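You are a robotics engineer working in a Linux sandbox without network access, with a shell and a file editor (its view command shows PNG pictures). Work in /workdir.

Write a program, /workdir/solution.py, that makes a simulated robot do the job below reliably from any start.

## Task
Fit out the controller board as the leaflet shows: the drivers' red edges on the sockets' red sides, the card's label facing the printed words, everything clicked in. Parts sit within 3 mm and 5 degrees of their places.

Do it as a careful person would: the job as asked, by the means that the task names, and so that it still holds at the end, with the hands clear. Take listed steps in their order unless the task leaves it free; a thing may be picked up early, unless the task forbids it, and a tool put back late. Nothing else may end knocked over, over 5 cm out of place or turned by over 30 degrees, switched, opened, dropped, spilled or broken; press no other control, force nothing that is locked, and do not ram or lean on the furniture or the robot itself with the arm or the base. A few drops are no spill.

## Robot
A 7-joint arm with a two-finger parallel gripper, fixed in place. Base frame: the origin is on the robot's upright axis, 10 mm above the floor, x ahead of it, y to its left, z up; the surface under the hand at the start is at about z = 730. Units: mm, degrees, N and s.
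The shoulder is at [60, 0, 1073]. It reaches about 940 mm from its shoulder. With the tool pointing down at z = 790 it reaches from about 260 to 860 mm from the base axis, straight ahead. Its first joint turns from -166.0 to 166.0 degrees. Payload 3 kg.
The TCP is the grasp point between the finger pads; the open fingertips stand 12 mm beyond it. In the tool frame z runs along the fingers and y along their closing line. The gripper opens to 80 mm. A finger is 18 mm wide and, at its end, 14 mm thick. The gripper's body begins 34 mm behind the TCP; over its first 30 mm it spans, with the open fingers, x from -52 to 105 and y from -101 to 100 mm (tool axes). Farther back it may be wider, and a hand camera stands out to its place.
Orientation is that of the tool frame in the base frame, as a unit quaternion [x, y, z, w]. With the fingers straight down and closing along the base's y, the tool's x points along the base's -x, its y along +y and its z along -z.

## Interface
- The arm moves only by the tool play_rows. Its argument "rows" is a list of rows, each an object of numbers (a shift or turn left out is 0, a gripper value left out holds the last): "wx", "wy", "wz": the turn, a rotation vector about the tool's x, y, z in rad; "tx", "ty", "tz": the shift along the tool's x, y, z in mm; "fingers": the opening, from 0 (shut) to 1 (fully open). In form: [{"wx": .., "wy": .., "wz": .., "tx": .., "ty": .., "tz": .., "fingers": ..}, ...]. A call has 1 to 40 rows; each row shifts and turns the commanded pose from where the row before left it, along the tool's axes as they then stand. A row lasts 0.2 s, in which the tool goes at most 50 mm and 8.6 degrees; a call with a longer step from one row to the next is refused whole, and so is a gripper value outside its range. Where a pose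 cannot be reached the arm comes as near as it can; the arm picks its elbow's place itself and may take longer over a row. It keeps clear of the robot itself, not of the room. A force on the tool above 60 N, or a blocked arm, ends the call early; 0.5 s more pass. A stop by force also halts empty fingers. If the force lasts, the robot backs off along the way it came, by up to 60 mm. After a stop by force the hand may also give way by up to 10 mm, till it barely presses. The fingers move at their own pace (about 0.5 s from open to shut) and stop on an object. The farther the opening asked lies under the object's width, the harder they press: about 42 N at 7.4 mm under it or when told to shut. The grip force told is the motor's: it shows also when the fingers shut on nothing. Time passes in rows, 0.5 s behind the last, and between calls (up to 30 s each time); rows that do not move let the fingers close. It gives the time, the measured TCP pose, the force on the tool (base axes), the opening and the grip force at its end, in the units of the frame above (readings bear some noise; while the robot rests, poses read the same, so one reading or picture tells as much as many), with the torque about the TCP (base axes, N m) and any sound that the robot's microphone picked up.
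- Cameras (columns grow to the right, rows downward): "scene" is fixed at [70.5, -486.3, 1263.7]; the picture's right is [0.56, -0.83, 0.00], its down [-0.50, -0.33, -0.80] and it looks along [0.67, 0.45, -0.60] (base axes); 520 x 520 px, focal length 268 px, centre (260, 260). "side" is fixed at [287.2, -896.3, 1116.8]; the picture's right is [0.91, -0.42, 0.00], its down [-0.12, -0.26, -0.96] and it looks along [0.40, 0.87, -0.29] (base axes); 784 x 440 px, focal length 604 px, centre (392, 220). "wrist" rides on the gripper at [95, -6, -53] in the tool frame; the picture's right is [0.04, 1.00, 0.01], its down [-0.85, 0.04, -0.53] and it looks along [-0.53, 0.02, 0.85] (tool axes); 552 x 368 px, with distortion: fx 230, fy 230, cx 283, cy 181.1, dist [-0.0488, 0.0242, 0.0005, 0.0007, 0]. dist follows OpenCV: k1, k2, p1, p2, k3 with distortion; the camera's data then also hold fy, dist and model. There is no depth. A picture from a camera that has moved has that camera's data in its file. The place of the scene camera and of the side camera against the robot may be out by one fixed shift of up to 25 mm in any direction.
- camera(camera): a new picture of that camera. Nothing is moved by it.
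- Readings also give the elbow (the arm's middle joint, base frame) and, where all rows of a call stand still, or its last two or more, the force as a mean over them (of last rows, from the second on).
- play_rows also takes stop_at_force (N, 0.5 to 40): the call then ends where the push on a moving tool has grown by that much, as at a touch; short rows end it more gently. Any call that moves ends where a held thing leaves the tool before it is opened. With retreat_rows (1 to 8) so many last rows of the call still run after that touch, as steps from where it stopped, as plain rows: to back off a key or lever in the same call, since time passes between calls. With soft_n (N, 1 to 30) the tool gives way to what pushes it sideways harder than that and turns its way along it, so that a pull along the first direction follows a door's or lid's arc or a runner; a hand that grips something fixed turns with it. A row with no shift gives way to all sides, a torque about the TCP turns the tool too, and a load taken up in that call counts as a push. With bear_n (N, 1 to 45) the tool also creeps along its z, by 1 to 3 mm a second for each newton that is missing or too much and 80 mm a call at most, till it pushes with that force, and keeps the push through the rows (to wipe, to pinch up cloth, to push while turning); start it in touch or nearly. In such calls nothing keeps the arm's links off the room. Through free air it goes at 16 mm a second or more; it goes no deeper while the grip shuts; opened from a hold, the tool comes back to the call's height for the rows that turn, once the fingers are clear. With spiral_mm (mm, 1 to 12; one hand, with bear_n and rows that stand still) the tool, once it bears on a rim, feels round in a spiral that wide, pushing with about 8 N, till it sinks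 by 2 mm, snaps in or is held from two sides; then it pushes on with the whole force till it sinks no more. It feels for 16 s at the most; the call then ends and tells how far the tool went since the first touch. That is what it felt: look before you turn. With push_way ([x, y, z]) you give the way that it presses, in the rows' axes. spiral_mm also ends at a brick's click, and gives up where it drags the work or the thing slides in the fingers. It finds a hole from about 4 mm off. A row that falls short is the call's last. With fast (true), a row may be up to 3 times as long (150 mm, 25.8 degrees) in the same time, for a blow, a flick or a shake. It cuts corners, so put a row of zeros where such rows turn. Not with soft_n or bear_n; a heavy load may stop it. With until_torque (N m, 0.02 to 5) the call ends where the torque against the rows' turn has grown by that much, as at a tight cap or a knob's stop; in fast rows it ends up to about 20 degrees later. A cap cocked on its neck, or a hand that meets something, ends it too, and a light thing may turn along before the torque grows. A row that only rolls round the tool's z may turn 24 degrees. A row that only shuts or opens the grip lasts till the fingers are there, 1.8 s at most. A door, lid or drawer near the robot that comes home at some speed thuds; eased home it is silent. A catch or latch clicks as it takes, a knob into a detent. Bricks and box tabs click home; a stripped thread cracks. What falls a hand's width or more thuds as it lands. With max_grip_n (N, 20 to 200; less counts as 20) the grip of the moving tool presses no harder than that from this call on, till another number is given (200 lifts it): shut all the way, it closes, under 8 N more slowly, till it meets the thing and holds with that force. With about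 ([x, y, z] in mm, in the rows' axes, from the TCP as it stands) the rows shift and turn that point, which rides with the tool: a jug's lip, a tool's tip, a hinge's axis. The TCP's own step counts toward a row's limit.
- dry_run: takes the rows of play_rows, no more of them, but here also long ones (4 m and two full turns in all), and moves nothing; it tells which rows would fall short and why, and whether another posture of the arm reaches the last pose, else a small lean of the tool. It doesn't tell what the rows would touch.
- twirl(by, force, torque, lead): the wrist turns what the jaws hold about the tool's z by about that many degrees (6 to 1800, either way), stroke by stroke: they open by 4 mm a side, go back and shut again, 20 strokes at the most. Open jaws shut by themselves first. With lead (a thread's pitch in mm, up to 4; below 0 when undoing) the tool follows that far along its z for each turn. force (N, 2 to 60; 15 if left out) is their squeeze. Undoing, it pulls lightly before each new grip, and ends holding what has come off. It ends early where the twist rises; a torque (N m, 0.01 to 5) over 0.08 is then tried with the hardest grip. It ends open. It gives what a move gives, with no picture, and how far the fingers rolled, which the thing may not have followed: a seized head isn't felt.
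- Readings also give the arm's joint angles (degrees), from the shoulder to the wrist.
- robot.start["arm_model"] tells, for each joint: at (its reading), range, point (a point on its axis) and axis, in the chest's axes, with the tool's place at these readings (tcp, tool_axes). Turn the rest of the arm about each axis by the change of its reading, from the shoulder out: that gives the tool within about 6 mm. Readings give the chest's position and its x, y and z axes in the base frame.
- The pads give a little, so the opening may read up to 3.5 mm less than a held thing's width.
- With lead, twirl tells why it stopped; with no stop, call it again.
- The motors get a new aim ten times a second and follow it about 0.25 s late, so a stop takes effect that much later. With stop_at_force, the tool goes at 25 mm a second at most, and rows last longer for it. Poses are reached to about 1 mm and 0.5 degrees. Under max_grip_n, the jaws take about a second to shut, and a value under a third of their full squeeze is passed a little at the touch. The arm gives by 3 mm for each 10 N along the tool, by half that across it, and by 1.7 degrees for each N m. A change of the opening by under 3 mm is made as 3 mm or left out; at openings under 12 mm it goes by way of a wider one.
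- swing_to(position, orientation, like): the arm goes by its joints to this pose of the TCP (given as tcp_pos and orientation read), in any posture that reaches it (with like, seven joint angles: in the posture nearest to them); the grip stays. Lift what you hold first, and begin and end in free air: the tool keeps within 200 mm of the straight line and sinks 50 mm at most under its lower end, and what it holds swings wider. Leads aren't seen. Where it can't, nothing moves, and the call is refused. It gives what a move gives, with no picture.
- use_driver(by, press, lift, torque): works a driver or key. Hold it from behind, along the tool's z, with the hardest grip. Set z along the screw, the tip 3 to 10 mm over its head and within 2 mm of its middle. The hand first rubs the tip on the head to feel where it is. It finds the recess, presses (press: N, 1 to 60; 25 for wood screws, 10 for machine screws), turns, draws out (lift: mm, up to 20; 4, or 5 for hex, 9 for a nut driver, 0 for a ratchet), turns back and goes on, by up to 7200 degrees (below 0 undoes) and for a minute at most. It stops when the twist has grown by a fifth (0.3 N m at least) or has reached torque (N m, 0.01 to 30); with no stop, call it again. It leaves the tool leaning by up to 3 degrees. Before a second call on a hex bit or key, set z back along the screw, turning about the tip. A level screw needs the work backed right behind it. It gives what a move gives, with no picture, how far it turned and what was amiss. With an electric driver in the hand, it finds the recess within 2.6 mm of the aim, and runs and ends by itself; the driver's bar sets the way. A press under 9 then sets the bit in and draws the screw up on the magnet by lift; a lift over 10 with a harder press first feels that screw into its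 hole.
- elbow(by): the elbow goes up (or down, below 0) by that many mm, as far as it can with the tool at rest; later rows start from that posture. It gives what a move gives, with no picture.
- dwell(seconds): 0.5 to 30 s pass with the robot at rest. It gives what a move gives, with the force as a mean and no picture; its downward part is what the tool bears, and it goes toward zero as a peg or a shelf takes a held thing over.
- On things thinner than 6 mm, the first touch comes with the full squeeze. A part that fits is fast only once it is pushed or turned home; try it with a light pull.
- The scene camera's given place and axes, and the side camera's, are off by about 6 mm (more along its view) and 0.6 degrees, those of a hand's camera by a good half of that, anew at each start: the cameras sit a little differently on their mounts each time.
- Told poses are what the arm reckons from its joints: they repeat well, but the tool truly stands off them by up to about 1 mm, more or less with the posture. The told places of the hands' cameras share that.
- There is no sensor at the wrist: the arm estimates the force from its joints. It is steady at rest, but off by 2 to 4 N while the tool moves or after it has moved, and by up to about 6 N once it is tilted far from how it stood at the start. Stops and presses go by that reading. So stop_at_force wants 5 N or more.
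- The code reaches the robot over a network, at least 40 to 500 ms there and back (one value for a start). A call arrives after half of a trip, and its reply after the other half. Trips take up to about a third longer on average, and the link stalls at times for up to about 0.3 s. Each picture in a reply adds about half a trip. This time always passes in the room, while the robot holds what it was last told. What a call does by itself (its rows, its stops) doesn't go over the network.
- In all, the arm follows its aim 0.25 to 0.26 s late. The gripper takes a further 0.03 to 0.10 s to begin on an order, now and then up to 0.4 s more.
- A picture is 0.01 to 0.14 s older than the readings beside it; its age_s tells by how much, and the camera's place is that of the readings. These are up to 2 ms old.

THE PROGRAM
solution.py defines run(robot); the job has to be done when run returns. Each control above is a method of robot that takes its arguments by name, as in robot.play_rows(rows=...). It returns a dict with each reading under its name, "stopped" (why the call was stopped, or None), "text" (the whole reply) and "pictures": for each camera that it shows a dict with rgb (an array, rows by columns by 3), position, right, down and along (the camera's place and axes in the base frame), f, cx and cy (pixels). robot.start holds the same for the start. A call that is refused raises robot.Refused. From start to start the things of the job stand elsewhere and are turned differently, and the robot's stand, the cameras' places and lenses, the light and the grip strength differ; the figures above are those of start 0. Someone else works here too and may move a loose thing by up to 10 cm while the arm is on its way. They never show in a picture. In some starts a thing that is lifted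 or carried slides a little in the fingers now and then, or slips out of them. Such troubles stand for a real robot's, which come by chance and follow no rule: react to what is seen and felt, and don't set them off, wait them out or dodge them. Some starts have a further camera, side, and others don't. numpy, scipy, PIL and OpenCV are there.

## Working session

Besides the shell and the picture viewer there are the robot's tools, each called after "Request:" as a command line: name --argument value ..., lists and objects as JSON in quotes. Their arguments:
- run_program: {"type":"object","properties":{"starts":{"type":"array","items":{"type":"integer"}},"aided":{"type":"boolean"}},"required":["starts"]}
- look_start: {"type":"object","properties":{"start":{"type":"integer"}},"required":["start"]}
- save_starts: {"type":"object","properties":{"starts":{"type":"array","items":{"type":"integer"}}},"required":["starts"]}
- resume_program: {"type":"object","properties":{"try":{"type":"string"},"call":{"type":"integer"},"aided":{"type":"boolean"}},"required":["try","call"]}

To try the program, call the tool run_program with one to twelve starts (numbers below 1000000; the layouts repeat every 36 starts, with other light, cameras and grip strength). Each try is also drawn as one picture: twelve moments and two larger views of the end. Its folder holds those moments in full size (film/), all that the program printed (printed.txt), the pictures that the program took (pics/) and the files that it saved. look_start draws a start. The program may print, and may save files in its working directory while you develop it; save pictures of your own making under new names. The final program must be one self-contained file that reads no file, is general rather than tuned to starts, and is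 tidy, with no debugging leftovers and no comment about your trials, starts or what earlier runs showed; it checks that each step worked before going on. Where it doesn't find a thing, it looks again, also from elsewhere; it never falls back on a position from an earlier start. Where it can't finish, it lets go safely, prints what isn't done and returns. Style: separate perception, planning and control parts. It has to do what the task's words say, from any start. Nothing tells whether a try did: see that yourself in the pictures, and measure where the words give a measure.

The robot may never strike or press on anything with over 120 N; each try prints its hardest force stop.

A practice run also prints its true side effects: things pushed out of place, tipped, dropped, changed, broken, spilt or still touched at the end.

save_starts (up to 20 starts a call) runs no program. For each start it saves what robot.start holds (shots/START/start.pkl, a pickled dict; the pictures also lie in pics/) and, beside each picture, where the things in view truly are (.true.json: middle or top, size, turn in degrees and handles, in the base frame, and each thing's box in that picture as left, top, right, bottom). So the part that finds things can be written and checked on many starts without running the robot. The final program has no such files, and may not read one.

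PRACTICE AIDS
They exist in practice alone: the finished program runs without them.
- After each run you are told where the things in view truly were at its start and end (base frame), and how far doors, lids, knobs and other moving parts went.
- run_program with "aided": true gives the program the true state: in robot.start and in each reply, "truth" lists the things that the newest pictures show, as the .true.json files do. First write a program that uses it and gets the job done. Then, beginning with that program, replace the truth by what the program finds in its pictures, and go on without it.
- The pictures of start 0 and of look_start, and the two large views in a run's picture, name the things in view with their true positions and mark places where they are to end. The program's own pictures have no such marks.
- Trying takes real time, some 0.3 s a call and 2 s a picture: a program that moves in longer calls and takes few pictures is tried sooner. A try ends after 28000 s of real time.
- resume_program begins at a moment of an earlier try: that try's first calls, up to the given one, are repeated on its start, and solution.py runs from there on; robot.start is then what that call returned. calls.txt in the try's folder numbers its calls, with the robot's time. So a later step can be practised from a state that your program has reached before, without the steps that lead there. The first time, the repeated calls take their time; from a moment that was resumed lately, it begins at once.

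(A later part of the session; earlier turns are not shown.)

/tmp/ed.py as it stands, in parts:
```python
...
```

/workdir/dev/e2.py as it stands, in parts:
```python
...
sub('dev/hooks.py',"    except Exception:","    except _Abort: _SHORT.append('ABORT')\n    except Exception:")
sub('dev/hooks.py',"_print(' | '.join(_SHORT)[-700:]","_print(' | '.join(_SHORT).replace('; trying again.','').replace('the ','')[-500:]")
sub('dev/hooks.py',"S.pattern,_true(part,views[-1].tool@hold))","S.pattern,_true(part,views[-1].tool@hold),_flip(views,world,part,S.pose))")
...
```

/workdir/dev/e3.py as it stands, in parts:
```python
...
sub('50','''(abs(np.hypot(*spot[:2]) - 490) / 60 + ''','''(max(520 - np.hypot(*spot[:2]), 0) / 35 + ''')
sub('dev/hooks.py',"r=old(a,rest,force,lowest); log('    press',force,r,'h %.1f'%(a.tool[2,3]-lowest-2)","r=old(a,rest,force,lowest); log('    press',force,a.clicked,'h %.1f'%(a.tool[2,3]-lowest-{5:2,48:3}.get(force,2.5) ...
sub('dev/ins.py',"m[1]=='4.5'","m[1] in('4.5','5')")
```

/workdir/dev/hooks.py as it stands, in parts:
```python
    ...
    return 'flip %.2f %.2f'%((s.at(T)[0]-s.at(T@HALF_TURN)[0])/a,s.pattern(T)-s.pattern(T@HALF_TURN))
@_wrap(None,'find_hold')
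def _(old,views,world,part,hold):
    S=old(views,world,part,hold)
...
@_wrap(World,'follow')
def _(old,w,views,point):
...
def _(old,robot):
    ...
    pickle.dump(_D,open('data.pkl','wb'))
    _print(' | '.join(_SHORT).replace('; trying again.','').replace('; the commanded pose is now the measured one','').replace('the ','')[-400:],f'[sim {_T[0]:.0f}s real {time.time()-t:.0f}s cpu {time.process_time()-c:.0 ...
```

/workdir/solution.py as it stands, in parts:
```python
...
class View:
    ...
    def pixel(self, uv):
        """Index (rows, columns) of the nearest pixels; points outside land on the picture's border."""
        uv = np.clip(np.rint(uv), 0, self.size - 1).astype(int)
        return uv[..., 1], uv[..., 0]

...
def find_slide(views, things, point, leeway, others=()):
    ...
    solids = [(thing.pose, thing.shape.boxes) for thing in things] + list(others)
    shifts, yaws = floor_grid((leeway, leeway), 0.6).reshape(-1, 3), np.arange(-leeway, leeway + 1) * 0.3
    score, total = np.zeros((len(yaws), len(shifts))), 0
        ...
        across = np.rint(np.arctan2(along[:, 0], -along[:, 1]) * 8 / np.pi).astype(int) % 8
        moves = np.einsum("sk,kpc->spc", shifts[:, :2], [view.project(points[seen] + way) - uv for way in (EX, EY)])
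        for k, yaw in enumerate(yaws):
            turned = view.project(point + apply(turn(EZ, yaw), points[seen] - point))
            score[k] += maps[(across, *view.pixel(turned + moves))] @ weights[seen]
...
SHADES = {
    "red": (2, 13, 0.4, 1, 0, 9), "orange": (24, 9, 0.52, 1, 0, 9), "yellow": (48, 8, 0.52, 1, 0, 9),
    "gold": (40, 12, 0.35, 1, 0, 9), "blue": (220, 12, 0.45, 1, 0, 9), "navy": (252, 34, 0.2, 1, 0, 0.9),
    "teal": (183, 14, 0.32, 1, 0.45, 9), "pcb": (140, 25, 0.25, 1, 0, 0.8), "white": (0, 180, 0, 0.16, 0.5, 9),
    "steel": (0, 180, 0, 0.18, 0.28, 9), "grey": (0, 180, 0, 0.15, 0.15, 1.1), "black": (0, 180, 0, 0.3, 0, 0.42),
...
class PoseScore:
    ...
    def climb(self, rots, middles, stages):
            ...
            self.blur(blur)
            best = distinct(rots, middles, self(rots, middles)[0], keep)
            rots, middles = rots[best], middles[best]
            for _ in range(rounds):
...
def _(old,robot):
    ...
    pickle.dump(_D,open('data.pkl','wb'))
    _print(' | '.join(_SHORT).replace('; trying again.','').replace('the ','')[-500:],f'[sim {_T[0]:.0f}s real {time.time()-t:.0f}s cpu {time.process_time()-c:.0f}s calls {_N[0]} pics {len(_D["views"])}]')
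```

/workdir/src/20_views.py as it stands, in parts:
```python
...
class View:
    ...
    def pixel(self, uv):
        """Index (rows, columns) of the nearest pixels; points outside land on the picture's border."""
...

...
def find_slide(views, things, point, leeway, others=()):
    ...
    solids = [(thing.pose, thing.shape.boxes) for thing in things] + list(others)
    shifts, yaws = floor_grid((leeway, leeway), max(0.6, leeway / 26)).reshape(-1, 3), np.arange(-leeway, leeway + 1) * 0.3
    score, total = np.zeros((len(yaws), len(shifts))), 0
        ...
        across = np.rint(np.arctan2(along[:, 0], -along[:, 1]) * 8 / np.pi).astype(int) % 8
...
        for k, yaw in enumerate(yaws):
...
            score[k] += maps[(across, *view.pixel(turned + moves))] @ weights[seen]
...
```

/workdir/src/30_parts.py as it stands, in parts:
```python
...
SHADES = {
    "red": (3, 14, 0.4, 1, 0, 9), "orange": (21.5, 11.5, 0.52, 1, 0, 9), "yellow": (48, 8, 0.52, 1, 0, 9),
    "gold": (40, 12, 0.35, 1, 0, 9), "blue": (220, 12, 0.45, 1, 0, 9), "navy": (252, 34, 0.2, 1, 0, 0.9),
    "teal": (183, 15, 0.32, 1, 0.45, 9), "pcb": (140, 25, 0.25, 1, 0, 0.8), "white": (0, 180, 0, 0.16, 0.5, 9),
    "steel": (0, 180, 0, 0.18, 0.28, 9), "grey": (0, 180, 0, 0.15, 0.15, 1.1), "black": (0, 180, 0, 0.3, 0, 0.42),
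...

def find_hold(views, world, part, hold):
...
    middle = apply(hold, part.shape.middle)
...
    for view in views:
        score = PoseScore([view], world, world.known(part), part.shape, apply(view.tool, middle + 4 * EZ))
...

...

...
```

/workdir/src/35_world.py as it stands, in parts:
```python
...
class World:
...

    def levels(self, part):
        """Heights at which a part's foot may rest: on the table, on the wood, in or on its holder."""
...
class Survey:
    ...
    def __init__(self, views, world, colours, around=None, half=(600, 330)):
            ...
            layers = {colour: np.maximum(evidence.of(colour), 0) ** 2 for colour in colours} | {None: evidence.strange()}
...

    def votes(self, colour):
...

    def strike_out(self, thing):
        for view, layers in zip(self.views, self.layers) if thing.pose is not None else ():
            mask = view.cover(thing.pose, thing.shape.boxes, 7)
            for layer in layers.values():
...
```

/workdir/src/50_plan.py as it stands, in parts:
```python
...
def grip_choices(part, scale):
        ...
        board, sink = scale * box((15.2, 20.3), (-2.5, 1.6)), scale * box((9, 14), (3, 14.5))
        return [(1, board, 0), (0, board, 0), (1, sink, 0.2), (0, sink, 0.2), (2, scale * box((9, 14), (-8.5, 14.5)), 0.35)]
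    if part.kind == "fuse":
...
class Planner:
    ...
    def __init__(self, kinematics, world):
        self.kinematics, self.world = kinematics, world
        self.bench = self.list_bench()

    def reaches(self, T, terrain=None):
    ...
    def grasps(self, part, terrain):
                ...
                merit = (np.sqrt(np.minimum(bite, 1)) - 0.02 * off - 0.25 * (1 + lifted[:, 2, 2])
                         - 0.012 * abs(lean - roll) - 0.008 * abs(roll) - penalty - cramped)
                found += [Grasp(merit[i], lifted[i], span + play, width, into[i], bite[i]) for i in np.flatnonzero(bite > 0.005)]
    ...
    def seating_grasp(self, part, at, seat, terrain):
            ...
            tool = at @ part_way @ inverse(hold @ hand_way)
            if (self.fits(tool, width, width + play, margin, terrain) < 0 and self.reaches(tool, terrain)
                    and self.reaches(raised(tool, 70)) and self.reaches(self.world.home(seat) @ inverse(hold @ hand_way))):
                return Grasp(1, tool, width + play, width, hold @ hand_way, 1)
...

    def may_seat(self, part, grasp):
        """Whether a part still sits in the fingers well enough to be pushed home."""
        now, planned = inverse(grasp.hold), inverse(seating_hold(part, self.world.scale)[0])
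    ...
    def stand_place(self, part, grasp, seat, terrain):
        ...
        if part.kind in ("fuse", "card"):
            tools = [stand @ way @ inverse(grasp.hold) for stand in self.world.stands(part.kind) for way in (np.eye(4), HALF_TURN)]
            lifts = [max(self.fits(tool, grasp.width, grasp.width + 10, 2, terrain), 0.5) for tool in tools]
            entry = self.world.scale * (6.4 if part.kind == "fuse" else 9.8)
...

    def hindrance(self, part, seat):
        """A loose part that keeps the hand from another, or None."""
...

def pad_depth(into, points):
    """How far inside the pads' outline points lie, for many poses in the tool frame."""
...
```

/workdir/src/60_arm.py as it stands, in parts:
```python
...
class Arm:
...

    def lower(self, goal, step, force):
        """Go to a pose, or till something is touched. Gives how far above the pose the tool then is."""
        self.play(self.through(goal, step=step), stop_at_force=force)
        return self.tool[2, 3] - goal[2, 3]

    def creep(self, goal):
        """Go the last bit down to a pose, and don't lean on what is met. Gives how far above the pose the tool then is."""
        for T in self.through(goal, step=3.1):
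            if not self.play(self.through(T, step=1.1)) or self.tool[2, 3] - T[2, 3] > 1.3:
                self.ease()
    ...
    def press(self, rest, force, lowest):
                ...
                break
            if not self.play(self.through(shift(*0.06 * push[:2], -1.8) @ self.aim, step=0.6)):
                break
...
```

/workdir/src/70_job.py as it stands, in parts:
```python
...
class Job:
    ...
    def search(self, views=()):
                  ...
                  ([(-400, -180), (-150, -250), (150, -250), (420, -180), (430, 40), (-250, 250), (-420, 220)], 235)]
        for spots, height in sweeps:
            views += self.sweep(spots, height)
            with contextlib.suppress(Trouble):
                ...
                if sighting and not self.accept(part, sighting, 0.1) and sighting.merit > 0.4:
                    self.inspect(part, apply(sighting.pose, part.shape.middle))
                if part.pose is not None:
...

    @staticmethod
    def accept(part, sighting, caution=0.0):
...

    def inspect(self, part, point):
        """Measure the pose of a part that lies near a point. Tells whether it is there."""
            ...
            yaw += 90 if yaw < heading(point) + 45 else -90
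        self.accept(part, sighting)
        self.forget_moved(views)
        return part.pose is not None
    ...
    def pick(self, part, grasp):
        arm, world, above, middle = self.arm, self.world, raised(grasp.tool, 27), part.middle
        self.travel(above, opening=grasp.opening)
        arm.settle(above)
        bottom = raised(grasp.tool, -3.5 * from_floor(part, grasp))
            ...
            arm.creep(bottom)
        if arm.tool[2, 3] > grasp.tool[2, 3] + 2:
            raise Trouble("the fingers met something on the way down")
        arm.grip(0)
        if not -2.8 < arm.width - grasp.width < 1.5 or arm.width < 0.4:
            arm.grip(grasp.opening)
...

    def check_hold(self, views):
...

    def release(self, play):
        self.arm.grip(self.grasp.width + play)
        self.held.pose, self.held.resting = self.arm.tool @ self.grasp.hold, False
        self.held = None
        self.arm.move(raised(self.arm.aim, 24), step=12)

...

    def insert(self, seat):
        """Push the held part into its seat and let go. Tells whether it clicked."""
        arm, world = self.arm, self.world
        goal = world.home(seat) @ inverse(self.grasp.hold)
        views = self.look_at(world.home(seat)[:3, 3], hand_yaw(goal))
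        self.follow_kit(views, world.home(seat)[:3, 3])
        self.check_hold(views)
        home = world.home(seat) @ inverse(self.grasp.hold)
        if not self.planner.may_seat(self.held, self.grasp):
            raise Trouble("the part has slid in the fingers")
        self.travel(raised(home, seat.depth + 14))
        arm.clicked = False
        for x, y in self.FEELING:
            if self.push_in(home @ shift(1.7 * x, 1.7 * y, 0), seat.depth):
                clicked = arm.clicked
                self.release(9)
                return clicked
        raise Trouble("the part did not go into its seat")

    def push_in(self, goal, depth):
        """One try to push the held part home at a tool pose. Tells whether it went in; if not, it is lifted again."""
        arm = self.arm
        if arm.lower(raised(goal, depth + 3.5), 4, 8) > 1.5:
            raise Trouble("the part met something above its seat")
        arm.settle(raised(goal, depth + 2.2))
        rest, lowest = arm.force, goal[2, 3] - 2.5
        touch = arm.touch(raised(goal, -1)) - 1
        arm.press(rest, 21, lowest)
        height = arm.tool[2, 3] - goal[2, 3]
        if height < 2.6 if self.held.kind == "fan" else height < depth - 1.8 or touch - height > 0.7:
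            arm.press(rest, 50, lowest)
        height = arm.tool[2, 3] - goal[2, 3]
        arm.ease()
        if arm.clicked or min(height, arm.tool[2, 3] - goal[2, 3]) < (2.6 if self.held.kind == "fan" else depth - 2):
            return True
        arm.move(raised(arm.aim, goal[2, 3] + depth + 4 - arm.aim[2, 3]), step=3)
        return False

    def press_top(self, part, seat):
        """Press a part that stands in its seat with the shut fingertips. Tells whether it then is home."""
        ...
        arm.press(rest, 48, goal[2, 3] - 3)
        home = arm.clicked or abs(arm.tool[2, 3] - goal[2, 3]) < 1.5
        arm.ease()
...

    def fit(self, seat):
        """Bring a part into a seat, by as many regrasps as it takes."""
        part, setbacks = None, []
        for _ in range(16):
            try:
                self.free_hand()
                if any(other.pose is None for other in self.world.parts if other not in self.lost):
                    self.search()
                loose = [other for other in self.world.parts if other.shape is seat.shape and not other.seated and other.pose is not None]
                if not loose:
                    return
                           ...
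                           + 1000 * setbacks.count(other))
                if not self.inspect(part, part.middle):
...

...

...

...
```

```bash
cd /workdir/dev; cp -r ../src /tmp/src027; cat > /tmp/e.py <<'E'
from ed import *
# ---- colours
sub('30','"red": (2, 13, 0.4, 1, 0, 9), "orange": (24, 9, 0.52, 1, 0, 9)','"red": (3, 14, 0.4, 1, 0, 9), "orange": (21.5, 11.5, 0.52, 1, 0, 9)')
sub('30','"teal": (183, 14,','"teal": (183, 15,')
# ---- hold
cut('30','def find_hold(',None,'''def find_hold(views, world, part, hold):
    """How a part sits in the fingers, from views taken while holding it: as before, unless a slide fits clearly better."""
    middle = apply(hold, part.shape.middle)
    slides = floor_grid((4, 10), 1).reshape(-1, 3)[:, [0, 2, 1]] + 5 * EZ
    merits = -0.015 * np.linalg.norm(slides * [3, 0, 0.7], axis=1)
    for view in views:
        score = PoseScore([view], world, world.known(part), part.shape, apply(view.tool, middle + 4 * EZ))
        rots = np.tile((view.tool @ hold)[:3, :3], (len(slides), 1, 1))
        merits += score(rots, apply(view.tool, middle + slides))[0] / max(score.at(view.tool @ hold)[1], 80) / len(views)

    def rating(k):
        in_hand = [view.in_tool_frame() for view in views]
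        return merits[k] + fit_edges(in_hand, part.shape, shift(slides[k]) @ hold, (2.5, 2, 1.5), (0.2, 0.2, 0.2, 0.3, 0.6, 0.3))[1]

    best, still = merits.argmax(), np.abs(slides).sum(1).argmin()
    slid = np.linalg.norm(slides[best]) > 1.5 and rating(best) > rating(still) + 0.05
    return shift(slides[best]) @ hold if slid else hold
''')
cut('70','    def check_hold(','    def release(','''    def check_hold(self, views):
        self.grasp = self.grasp._replace(hold=find_hold(views, self.world, self.held, self.grasp.hold))

''')
cut('dev/hooks.py',"@_wrap(None,'find_hold')","@_wrap(World,'follow')",'''@_wrap(None,'find_hold')
def _(old,views,world,part,hold):
    S=old(views,world,part,hold)
    log('  hold',_name(part),'ev',len(_D['events']),'v',[v.i for v in views],'SLID' if S is not hold else '',(S-hold)[:3,3],_true(part,views[-1].tool@hold),_flip(views,world,part,S))
    _D['events'].append(dict(what='hold',part=world.parts.index(part),views=[v.i for v in views],hold=hold,pose=S,state=_state())); return S
''')
sub('dev/hooks.py','''pics {len(_D["views"])}]')''','''pics {len(_D["views"])} rss {__import__("resource").getrusage(0).ru_maxrss//1024}]')''')
sub('dev/hooks.py',".replace('the ','')[-500:]",".replace('; the commanded pose is now the measured one','').replace('the ','')[-400:]")
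sub('dev/hooks.py',"[:110])","[:140])")
# ---- memory
sub('20','floor_grid((leeway, leeway), 0.6).reshape(-1, 3)','floor_grid((leeway, leeway), max(0.6, leeway / 26)).reshape(-1, 3)')
sub('20','''        moves = np.einsum("sk,kpc->spc", shifts[:, :2], [view.project(points[seen] + way) - uv for way in (EX, EY)])
''','''        slopes = np.float32([view.project(points[seen] + way) - uv for way in (EX, EY)])
        moves = np.einsum("sk,kpc->spc", np.float32(shifts[:, :2]), slopes)
''')
sub('20','turned = view.project(point + apply(turn(EZ, yaw), points[seen] - point))','turned = np.float32(view.project(point + apply(turn(EZ, yaw), points[seen] - point)))')
sub('20','''        uv = np.clip(np.rint(uv), 0, self.size - 1).astype(int)
        return uv[..., 1], uv[..., 0]''','''        return tuple(np.clip(uv[..., k] + 0.5, 0, int(self.size[k]) - 1).astype(np.int32) for k in (1, 0))''')
cut('35','            self.layers.append({key','    def strike_out','''            self.layers.append({key: cv2.GaussianBlur(np.uint8(255 * layer), (0, 0), 2) for key, layer in layers.items()})
            self.pixels.append(np.int32([np.ravel_multi_index(view.pixel(view.project(level)), view.clear.shape) for level in self.points]))
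            self.weights.append(np.float16([1e4 / ((level - view.eye) ** 2).sum(-1) for level in self.points])
                                * evidence.open.flat[self.pixels[-1]])

    def votes(self, colour):
        votes, total = np.float32(0), np.float32(0.05)
        for layers, pixels, weight in zip(self.layers, self.pixels, map(np.float32, self.weights)):
            votes, total = votes + weight * layers[colour].ravel()[pixels], total + weight
        return votes / (255 * total)

''')
E
python /tmp/e.py; cat t_survey.py; ls ../runs/02[01]_*/data.pkl | wc -l
```

```text
exec(open('/workdir/dev/t_fit.py').read().split("if __name__")[0])
ims=[]
for i in map(int,sys.argv[1:]):
    d=load(RUNS[i]); B,s=d['B'],d['s']; t0=time.time()
    vs=[e['view'] for e in d['data'] if e['tag'] in('leaflet','cal','survey')]
    w=World(vs,B,s); w.leaflet.pose=find_leaflet(vs[:2],B,w.table); t1=time.time()
    tr={tuple(t['centre']):t for e in d['data'] for t in e['truth']}
    t=[t for t in tr.values() if 'leaflet' in t['name']][0]
    L=shift(t['centre'][0],t['centre'][1],t['foot_top_z'][0])@turn(EZ,t['yaw'])@shift(0,-t['size'][1]/2,0)
    D=inverse(L)@w.leaflet.pose
    sv=Survey(vs,w,SEARCH_ORDER); w.log=[]
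    for part in sorted(w.parts,key=lambda p:(SEARCH_ORDER.index(p.colour),-p.shape.radius)):
        S=[]
        for point in sv.places(part,4):
            if len(best_views(vs,point,2))<2: continue
            S.append(find_part(best_views(vs,point,4),w,part,point,8))
            if S[-1].merit>(1.4 if part.kind=='plug' else 1.05): break
        w.log.append((part,S)); b=max(S,key=lambda x:x.merit,default=None)
        if b and b.merit>.8: part.pose=b.pose; sv.strike_out(part)
        if part.kind=='fan': w.heaps=sv.heaps(); sv.strike_out(w.heaps)
    print(d['n'],'leaflet',D[:2,3],'%.1f'%heading(D[:3,0]),'%.1fs %.1fs'%(t1-t0,time.time()-t1),'heaps',w.heaps.shape and (len(w.heaps.shape.boxes),w.heaps.shape.corners.min(0)[:2],w.heaps.shape.corners.max(0)[:2]))
    o=''
    for part,S in w.log:
        C=np.array([c for c,t in tr.items() if t['name'] in NAME and w.parts[NAME[t['name']]].name==part.name])
        err=lambda x:np.linalg.norm(C-apply(x.pose,part.shape.middle),axis=1).min() if len(C) else 99
        o+=' '+part.colour[:2]+':'+','.join('%.2f'%x.merit+('' if err(x)<3.5 else '(%.0f)'%err(x)) for x in S)
    print('   ',o)
14
```

```bash
cd /workdir; sed -n '74,92p' runs/027_start12/calls.txt | tr '\n' ';'; cat src/*.py > solution.py; cat >> solution.py <<'E'

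def run(robot):
    arm=Arm(robot); ims=[]
    def pic(t):
        im=np.ascontiguousarray(robot.camera(camera='wrist')['pictures']['wrist']['rgb'][170:330,150:400,::-1]); cv2.putText(im,t,(2,14),0,0.5,(255,255,255),1); ims.append(im)
    A=arm.tool
    arm.grip(0,max_grip_n=20); print('w',arm.width)
    arm.move(raised(A,50),step=10); pic('gentle')
    B=hand((A[0,3]-130,A[1,3]-130,A[2,3]+50),hand_yaw(A)); arm.move(B)
    def down():
        r=arm.lower(raised(B,-90),4,6); print('down',r,arm.force); return arm.tool
    C=down()
    for i,f in enumerate((20,20,200,200,200)):
        arm.grip(36); arm.move(raised(C,30)); pic('open'); arm.move(C,step=10); arm.grip(0,max_grip_n=f); print(f,arm.width); arm.move(raised(C,30)); robot.dwell(seconds=8); pic(str(f)); arm.move(C,step=10)
    arm.grip(36); arm.move(raised(C,30)); pic('open')
    cv2.imwrite('m.png',np.vstack([np.hstack(ims[i:i+4]) for i in range(0,12,4)]))
E
```

```text
74 158.5 s play_rows;75 159.6 s play_rows;76 161.9 s play_rows;77 163.4 s play_rows;78 164.7 s play_rows;79 165.8 s play_rows;80 166.2 s camera;81 168.3 s play_rows;82 168.8 s camera;83 170.1 s play_rows;84 172.2 s play_rows;85 172.5 s camera;86 179.8 s play_rows;87 181.3 s play_rows;88 182.8 s play_rows;89 184.0 s play_rows;90 185.3 s play_rows;91 187.9 s play_rows;92 188.2 s camera;
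```

Request:
resume_program --try "027_start12" --call 77 --aided true

```text
start 12: the program crashed; ended at 167 s after 2 calls; force stops 0; side effects: none; picture: runs/028_start12/film.png
truly, at the start (base frame, mm): stepper driver middle [468.0, 436.0, 761.0], turned 146.0 degrees; stepper driver middle [409.0, 412.0, 761.0], turned 120.0 degrees; stepper driver middle [402.0, 481.0, 761.0], turned -152.0 degrees; stepper driver middle [648.0, 413.0, 761.0], turned 173.0 degrees; stepper driver middle [750.0, 299.0, 761.0], turned 39.0 degrees; red fuse middle [539.0, 275.0, 756.0], turned 17.0 degrees; yellow fuse middle [699.0, 186.0, 756.0], turned 121.0 degrees; memory card middle [776.0, 98.0, 770.0], turned 142.0 degrees; two-way terminal plug middle [789.0, 308.0, 760.0], turned -94.0 degrees; four-way terminal plug middle [818.0, 74.0, 760.0], turned -112.0 degrees; fan bracket middle [548.0, 499.0, 771.0], turned -46.0 degrees; controller board middle [627.0, 299.0, 777.0], turned -46.0 degrees
truly, at the end (base frame, mm): stepper driver middle [468.0, 436.0, 761.0], turned 146.0 degrees; stepper driver middle [409.0, 412.0, 761.0], turned 120.0 degrees; stepper driver middle [402.0, 481.0, 761.0], turned -152.0 degrees; stepper driver middle [648.0, 413.0, 761.0], turned 173.0 degrees; stepper driver middle [654.0, 259.0, 770.0], turned 99.0 degrees; red fuse middle [539.0, 275.0, 756.0], turned 17.0 degrees; yellow fuse middle [699.0, 186.0, 756.0], turned 121.0 degrees; memory card middle [776.0, 99.0, 770.0], turned 142.0 degrees; two-way terminal plug middle [789.0, 308.0, 760.0], turned -94.0 degrees; four-way terminal plug middle [818.0, 74.0, 760.0], turned -112.0 degrees; fan bracket middle [548.0, 499.0, 771.0],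 turned -46.0 degrees; controller board middle [627.0, 299.0, 777.0], turned -46.0 degrees; controller kit board middle [644.0, 315.0, 754.0], turned -46.0 degrees; controller leaflet middle [958.0, 323.0, 877.0], turned -45.0 degrees; print bed kit board middle [644.0, 315.0, 405.0], turned -46.0 degrees
w 21.9
Traceback (most recent call last):
  File "solution.py", line 2060, in run
    arm.move(raised(A,50),step=10); pic('gentle')
    ~~~~~~~~^^^^^^^^^^^^^^^^^^^^^^
  File "solution.py", line 1582, in move
    raise Trouble(self.stopped or "a pose was out of reach")
<run_path>.Trouble: stopped in row 5: the held thing left the tool; the commanded pose is now the measured one
```

```bash
cd /workdir; cat src/*.py > solution.py; cat >> solution.py <<'E'

def run(robot):
    arm=Arm(robot); ims=[]
    def pic(t):
        im=np.ascontiguousarray(robot.camera(camera='wrist')['pictures']['wrist']['rgb'][170:330,150:400,::-1]); cv2.putText(im,t,(2,14),0,0.5,(255,255,255),1); ims.append(im)
    A=arm.tool; pic('start')
    arm.move(A,opening=50); pic('open')
    for f in (8,16):
        r=arm.lower(raised(A,-45),2,f); print('down',r,arm.force); pic('down'); B=arm.tool
        arm.move(A,step=10); pic('up')
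    r=arm.lower(raised(A,-45),2,6); B=arm.tool; arm.play(arm.through(raised(B,-2),step=1)); arm.grip(80); pic('wide'); print(arm.force)
    arm.move(A,step=10); pic('up')
    cv2.imwrite('m.png',np.vstack([np.hstack(ims[i:i+4]) for i in range(0,8,4)]))
E
```

```text
(no output)
```

Request:
resume_program --try "027_start12" --call 90 --aided true

```text
start 12: the program ran to its end; ended at 208 s after 17 calls; force stops 0; side effects: none; picture: runs/029_start12/film.png
truly, at the start (base frame, mm): stepper driver middle [468.0, 436.0, 761.0], turned 146.0 degrees; stepper driver middle [409.0, 412.0, 761.0], turned 120.0 degrees; stepper driver middle [402.0, 481.0, 761.0], turned -152.0 degrees; stepper driver middle [648.0, 413.0, 761.0], turned 173.0 degrees; stepper driver middle [750.0, 299.0, 761.0], turned 39.0 degrees; red fuse middle [539.0, 275.0, 756.0], turned 17.0 degrees; yellow fuse middle [699.0, 186.0, 756.0], turned 121.0 degrees; memory card middle [776.0, 98.0, 770.0], turned 142.0 degrees; two-way terminal plug middle [789.0, 308.0, 760.0], turned -94.0 degrees; four-way terminal plug middle [818.0, 74.0, 760.0], turned -112.0 degrees; fan bracket middle [548.0, 499.0, 771.0], turned -46.0 degrees; controller board middle [627.0, 299.0, 777.0], turned -46.0 degrees
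truly, at the end (base frame, mm): stepper driver middle [468.0, 436.0, 761.0], turned 146.0 degrees; stepper driver middle [409.0, 412.0, 761.0], turned 120.0 degrees; stepper driver middle [402.0, 481.0, 761.0], turned -152.0 degrees; stepper driver middle [648.0, 413.0, 761.0], turned 173.0 degrees; stepper driver middle [515.0, 117.0, 756.0], turned 104.0 degrees; red fuse middle [539.0, 275.0, 756.0], turned 17.0 degrees; yellow fuse middle [699.0, 186.0, 756.0], turned 121.0 degrees; memory card middle [776.0, 99.0, 770.0], turned 142.0 degrees; four-way terminal plug middle [818.0, 74.0, 760.0], turned -112.0 degrees; fan bracket middle [548.0, 499.0, 771.0], turned -46.0 degrees; controller board middle [627.0, 299.0, 777.0], turned -46.0 degrees; controller kit board middle [644.0, 315.0, 754.0], turned -46.0 degrees
down 19.09999999999991 [-0.3 -0.4  3.6]
down 12.299999999999955 [-1.3 -1.   2.9]
[2.5 0.2 3. ]
```

View /workdir/runs/029_start12/m.png

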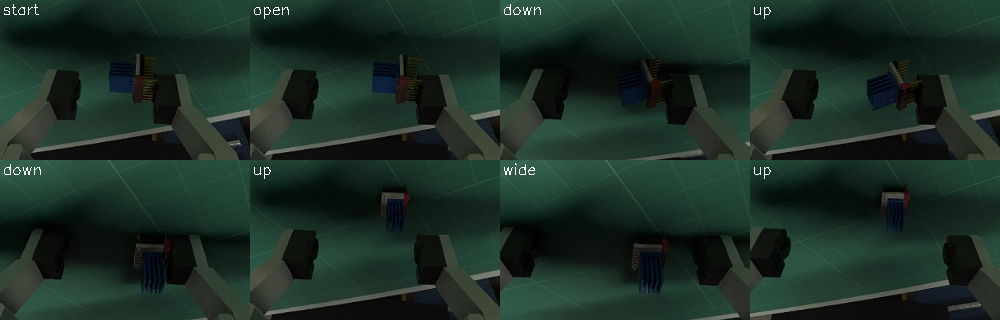

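```bash
cd /workdir/dev; cat > /tmp/e.py <<'E'
from ed import *
# ---- planner: failure memory, endwise grasps, occupied holders, hindrances
sub('50','''        self.bench = self.list_bench()
''','''        self.bench, self.failed = self.list_bench(), []

    def failures(self, tools):
        """For each tool pose, how many grasps like it have failed since the last one that worked."""
        count = np.zeros(tools.shape[:-2])
        for T in self.failed:
            alike = np.abs((tools * T)[..., :3, :3].sum(-2)).min(-1) > np.cos(np.radians(12))
            count += alike & (np.linalg.norm((tools - T)[..., :3, 3], axis=-1) < 20)
        return count
''')
sub('50','''- penalty - cramped)''','''- penalty - cramped - 0.25 * self.failures(lifted))''')
sub('50','''            if (self.fits(tool, width, width + play, margin, terrain) < 0 and self.reaches(tool, terrain)
''','''            if (self.fits(tool, width, width + play, margin, terrain) < 0 and self.failures(tool) < 3 and self.reaches(tool, terrain)
''')
sub('50','''(2, scale * box((9, 14), (-8.5, 14.5)), 0.35)]''','''(2, scale * box((9, 14), (-8.5, 14.5)), 0.55)]''')
cut('50','    def may_seat(','    @staticmethod','''    def may_seat(self, part, grasp, tool):
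        """Whether a part still sits in the fingers well enough to be pushed home with the tool at a pose."""
        now, planned = inverse(grasp.hold), inverse(seating_hold(part, self.world.scale)[0])
        return gap(now, planned)[0] < 4.5 and angle(now[:3, 2], planned[:3, 2]) < 7 and self.reaches(tool)

''')
sub('50','''            tools = [stand @ way @ inverse(grasp.hold) for stand in self.world.stands(part.kind) for way in (np.eye(4), HALF_TURN)]
''','''            free = [stand for stand in self.world.stands(part.kind) if terrain.sink(raised(stand, 11), part.shape.skin.points, 0) < 0]
            tools = [stand @ way @ inverse(grasp.hold) for stand in free for way in (np.eye(4), HALF_TURN)]
''')
cut('50','    def hindrance(','def pad_depth','''    def hindrance(self, part, seat, *purposes):
        """A loose part that has to go before a grasp for one of the purposes can be had, or None."""
        def works(ignored):
            return self.plan(part, seat, *ignored)[1] in purposes

        in_the_way = sorted(self.world.loose(part), key=lambda other: (other.kind != "card", -np.linalg.norm(other.middle - part.middle)))
        if not works(in_the_way):
            return None
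        for other in list(in_the_way):
            if works(set(in_the_way) - {other}):
                in_the_way.remove(other)
        return next((other for other in reversed(in_the_way) if self.plan(other, None)[0]), None)

    def shun(self, point):
        """Put the bench's places near a point last."""
        self.bench.sort(key=lambda place: np.linalg.norm(place[0] - point) < 70)

    def bare_spot(self):
        """A tool pose with the fingertips on a free part of the bench, or None."""
        terrain = Terrain(self.world)
        tools = (hand(spot + 12 * EZ, yaw) for spot, yaw in self.bench)
        return next((tool for tool in tools if terrain.sink(tool, HAND_OUTLINE, 22) < 1), None)


''')
sub('35','''    def levels(self, part):''','''    def loose(self, *but):
        return [part for part in self.parts if part.pose is not None and not part.seated and part not in but]

    def levels(self, part):''')
sub('50','''    def may_seat(self, part, grasp, tool):
        """Whether a part still sits in the fingers well enough to be pushed home with the tool at a pose."""''','''    def may_seat(self, part, grasp):
        """Whether a part still sits in the fingers well enough to be pushed home."""''')
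sub('50',' < 7 and self.reaches(tool)',' < 7')
# ---- job
sub('70','''        for spots, height in sweeps:
            views += self.sweep(spots, height)''','''        for (spots, height), leniency in zip(sweeps, (0, 0.1, 0.2)):
            views += self.sweep(spots, height)''')
sub('70','self.inspect(part, apply(sighting.pose, part.shape.middle))','self.inspect(part, apply(sighting.pose, part.shape.middle), leniency)')
sub('70','def inspect(self, part, point):','def inspect(self, part, point, leniency=0.0):')
sub('70','''        self.accept(part, sighting)
''','''        expected = part.pose is not None and np.linalg.norm(middle - part.middle) < 6
        self.accept(part, sighting, -0.25 if expected else -leniency)
''')
sub('70','''        self.travel(above, opening=grasp.opening)
''','''        self.planner.failed.append(grasp.tool)
        self.travel(above, opening=grasp.opening)
''')
sub('70','''        if not -2.8 < arm.width - grasp.width < 1.5 or arm.width < 0.4:''','''        foot = -part.shape.corners[:, 2].min() * (abs(grasp.hold[1, 2]) > 0.7)
        if not max(grasp.width - foot - 2.8, 0.4) < arm.width < grasp.width + 1.5:''')
sub('70','''        self.held = None
        self.arm.move(raised(self.arm.aim, 24), step=12)''','''        self.held, self.planner.failed = None, []
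        self.arm.move(raised(self.arm.aim, 24), step=12)''')
cut('70','    def insert(self','    def press_top(','''    def insert(self, seat):
        """Push the held part into its seat and let go. Tells whether it clicked."""
        arm, world = self.arm, self.world
        for x, y in self.FEELING[:7]:
            views = self.look_at(world.home(seat)[:3, 3], hand_yaw(world.home(seat) @ inverse(self.grasp.hold)))
            self.follow_kit(views, world.home(seat)[:3, 3])
            self.check_hold(views)
            if not self.planner.may_seat(self.held, self.grasp):
                raise Trouble("the part has slid in the fingers")
            goal = world.home(seat) @ inverse(self.grasp.hold) @ shift(1.3 * x, 1.3 * y, 0)
            self.travel(raised(goal, seat.depth + 14))
            if self.push_in(goal, seat.depth):
                clicked = arm.clicked
                self.release(9)
                return clicked
        raise Trouble("the part did not go into its seat")

    def push_in(self, goal, depth):
        """One try to push the held part home at a tool pose. Tells whether it went in; if not, it is lifted again."""
        arm, inside = self.arm, 2.6 if self.held.kind == "fan" else depth - 1.8
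        if arm.lower(raised(goal, depth + 3.5), 4, 8) > 1.5:
            raise Trouble("the part met something above its seat")
        arm.settle(raised(goal, depth + 2.2))
        rest, lowest, arm.clicked = arm.force, goal[2, 3] - 3.5, False
        touch = arm.touch(raised(goal, -1)) - 1
        arm.press(rest, 21, lowest)
        if arm.above(goal) < inside or self.held.kind != "fan" and touch - arm.above(goal) > 0.7:
            arm.press(rest, 50, lowest)
        slid_on = arm.tool[2, 3] < lowest
        arm.ease()
        if not arm.clicked and not slid_on:
            arm.move(raised(arm.aim, depth + 4 - arm.above(goal)), step=3)
            return False
        return True

''')
sub('60','''    def lower(self, goal, step, force):''','''    def above(self, goal):
        return self.tool[2, 3] - goal[2, 3]

    def lower(self, goal, step, force):''')
sub('60','return self.tool[2, 3] - goal[2, 3]\n\n    def creep','return self.above(goal)\n\n    def creep')
sub('60','return self.tool[2, 3] - goal[2, 3]\n\n    def press','return self.above(goal)\n\n    def press')
sub('60','return self.tool[2, 3] - goal[2, 3]\n\n    def ease','return self.above(goal)\n\n    def ease')
sub('60','self.tool[2, 3] - T[2, 3] > 1.3','self.above(T) > 1.3')
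sub('60','shift(*0.06 * push[:2], -1.8)','shift(*np.clip(0.012 * push[2], 0.03, 0.13) * push[:2], -1.8)')
sub('70','abs(arm.tool[2, 3] - goal[2, 3]) < 1.5','abs(arm.above(goal)) < 1.5')
sub('70','arm.tool[2, 3] > grasp.tool[2, 3] + 2','arm.above(grasp.tool) > 2')
cut('70','    def fit(self, seat):','    def finish_seat(','''    def fit(self, seat):
        """Bring a part into a seat, by as many regrasps as it takes."""
        world, planner, part, setbacks, laid = self.world, self.planner, None, [], []
        for _ in range(24):
            try:
                self.free_hand()
                if any(other.pose is None for other in world.parts if other not in self.lost):
                    self.wipe_fingers()
                    self.search()
                choices = [other for other in world.loose() if other.shape is seat.shape]
                if not choices:
                    return
                part = min(choices, key=lambda other: (setbacks.count(other), other is not part, np.linalg.norm(other.middle - planner.bench[0][0])))
                if not self.inspect(part, part.middle):
                    continue
                grasp, purpose = planner.plan(part, seat)
                laid = [] if purpose in ("seat", "stand") else [*laid, part]
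                if grasp is None:
                    setbacks.append(part)
                    self.make_room(planner.hindrance(part, seat, "seat", "stand", "lay", "shift"))
                    continue
                if laid.count(part) > 1 and self.make_room(planner.hindrance(part, seat, "seat", "stand")):
                    continue
                if laid.count(part) > 2:
                    planner.shun(part.middle)
                self.pick(part, grasp)
                if purpose != "seat":
                    self.put(seat, purpose)
                elif self.finish_seat(part, seat, self.insert(seat)):
                    return
            except Trouble as trouble:
                print(f"{seat.name}: {trouble}; trying again.")
                self.arm.back_off()

''')
cut('70','    def make_room(','    def free_hand(','''    def make_room(self, other):
        """Move a part that is in the way to the far end of the bench. Tells whether there was one."""
        if other and self.inspect(other, other.middle):
            grasp, purpose = self.planner.plan(other, None)
            if grasp:
                self.pick(other, grasp)
                self.put(None, purpose)
        return other is not None

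    def wipe_fingers(self):
        """If a part has stuck to a pad, strip it off on the bench."""
        self.arm.grip(0)
        spot = self.planner.bare_spot()
        if self.arm.width > 0.4 and spot is not None:
            self.travel(raised(spot, 35))
            self.arm.grip(60)
            self.arm.lower(raised(spot, -1), 2, 18)
            self.arm.move(raised(spot, 35), step=12)

''')
E
python /tmp/e.py; cat > /tmp/a.py <<'E'
from ev import *
import resource
def rss(): return resource.getrusage(0).ru_maxrss//1024
print('base',rss())
r=Run('027_start15'); print('loaded',rss()); e,w,part,vs=r.ev(138); part.pose=None
vs=[r.view(i) for i in range(156,177)]; print('views',rss()); t=time.time()
s=Survey(vs,w,SEARCH_ORDER); print('survey',rss(),time.time()-t); print(s.sight(part,5)[0],rss(),time.time()-t); h=s.heaps(); print(h.shape and len(h.shape.boxes))
del s
e,w,part,vs=r.ev(121); print(Finder(vs,w,part,e['point']).search()[::3],rss())
t=time.time(); find_slide(vs,(w.board,w.kit),w.board.middle,24); print('slide',rss(),time.time()-t)
P=Planner(Kinematics(r.d['start']),w); part.pose=e['pose']; P.plan(part,w.seats[8]); print('plan',rss())
r=Run('025_start9')
for k,e in enumerate(r.events):
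    if e['what']=='plan' and 104<k<109:
        e,w,part,_=r.ev(k); P=Planner(Kinematics(r.d['start']),w); t=time.time(); o=P.hindrance(part,w.seats[e['seat']],'seat','stand'); print(k,P.plan(part,w.seats[e['seat']])[1],o and (o.kind,apply(inverse(w.kit.pose),o.middle)),time.time()-t)
E
./py /tmp/a.py
```

```text
base 80
loaded 142
views 220
survey 355 3.7889561653137207
1.4423945839146561 397 4.883124113082886
None
(np.float64(1.3792778173171323), np.float64(0.6189377710883331)) 397
slide 397 1.8641300201416016
plan 397
105 lay ('plug', array([168.72,  82.7 ,   6.55])) 2.606290340423584
108 lay ('plug', array([168.72,  82.7 ,   6.55])) 2.5686347484588623
```

```bash
cd /workdir/dev; cat > /tmp/e.py <<'E'
from ed import *
cut('35','            self.layers.append({key','    def votes','''            self.layers.append({key: cv2.GaussianBlur(np.uint8(255 * layer), (0, 0), 2)[::2, ::2].copy() for key, layer in layers.items()})
            shown = evidence.open[::2, ::2]
            pixels = [np.ravel_multi_index(np.array(view.pixel(view.project(level))) // 2, shown.shape) for level in self.points]
            self.pixels.append(np.array(pixels, np.min_scalar_type(shown.size)))
            self.weights.append(np.float16([1e4 / ((level - view.eye) ** 2).sum(-1) for level in self.points]) * shown.flat[self.pixels[-1]])

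''')
sub('35','mask = view.cover(thing.pose, thing.shape.boxes, 7)','mask = view.cover(thing.pose, thing.shape.boxes, 7)[::2, ::2]')
E
python /tmp/e.py; cat > /tmp/a.py <<'E'
from ev import *
import tracemalloc as tm
r=Run('027_start15'); tm.start()
def P(t): print(t,[x>>20 for x in tm.get_traced_memory()]); tm.reset_peak()
e,w,part,vs=r.ev(138); part.pose=None; P('world')
for p in w.parts: p.shape.skin
P('skins')
vs=[r.view(i) for i in range(156,177)]; P('views')
s=Survey(vs,w,SEARCH_ORDER); P('survey'); print(s.sight(part,5)[0]); P('sight'); s.heaps(); P('heaps')
del s
for k in (0,1,6): e,w,part,vs=r.ev(k); Finder(vs,w,part,e['point']).search(); P(part.kind)
find_slide(vs,(w.board,w.kit),w.board.middle,24); P('slide')
e,w,part,vs=r.ev(121); Pl=Planner(Kinematics(r.d['start']),w); part.pose=e['pose']; Pl.plan(part,w.seats[8]); P('plan')
spot_kit(r.view(0),(600,0,748)); P('spot'); find_leaflet([r.view(0),r.view(1)],w.kit.pose,w.table); P('leaf')
E
./py /tmp/a.py
```

```text
world [15, 17]
skins [16, 26]
views [69, 71]
survey [118, 165]
1.4423945839146561
sight [119, 180]
heaps [119, 127]
fan [83, 208]
driver [86, 188]
plug [95, 194]
slide [95, 140]
plan [102, 143]
spot [105, 120]
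leaf [108, 112]
```

```bash
cd /workdir/dev; cat > /tmp/e.py <<'E'
from ed import *
sub('30','''            best = distinct(rots, middles, self(rots, middles)[0], keep)
''','''            scores = np.concatenate([self(rots[i:i + 400], middles[i:i + 400])[0] for i in range(0, len(rots), 400)])
            best = distinct(rots, middles, scores, keep)
''')
E
python /tmp/e.py; ./py /tmp/a.py | tr '\n' ';'; cd ..; cat src/*.py dev/hooks.py > solution.py; python -c "import ast;ast.parse(open('solution.py').read())"
```

```text
world [15, 17];skins [16, 26];views [69, 71];survey [118, 165];1.4423945839146561;sight [119, 135];heaps [119, 127];fan [83, 119];driver [86, 113];plug [95, 120];slide [95, 140];plan [102, 143];spot [105, 120];leaf [108, 112];
```

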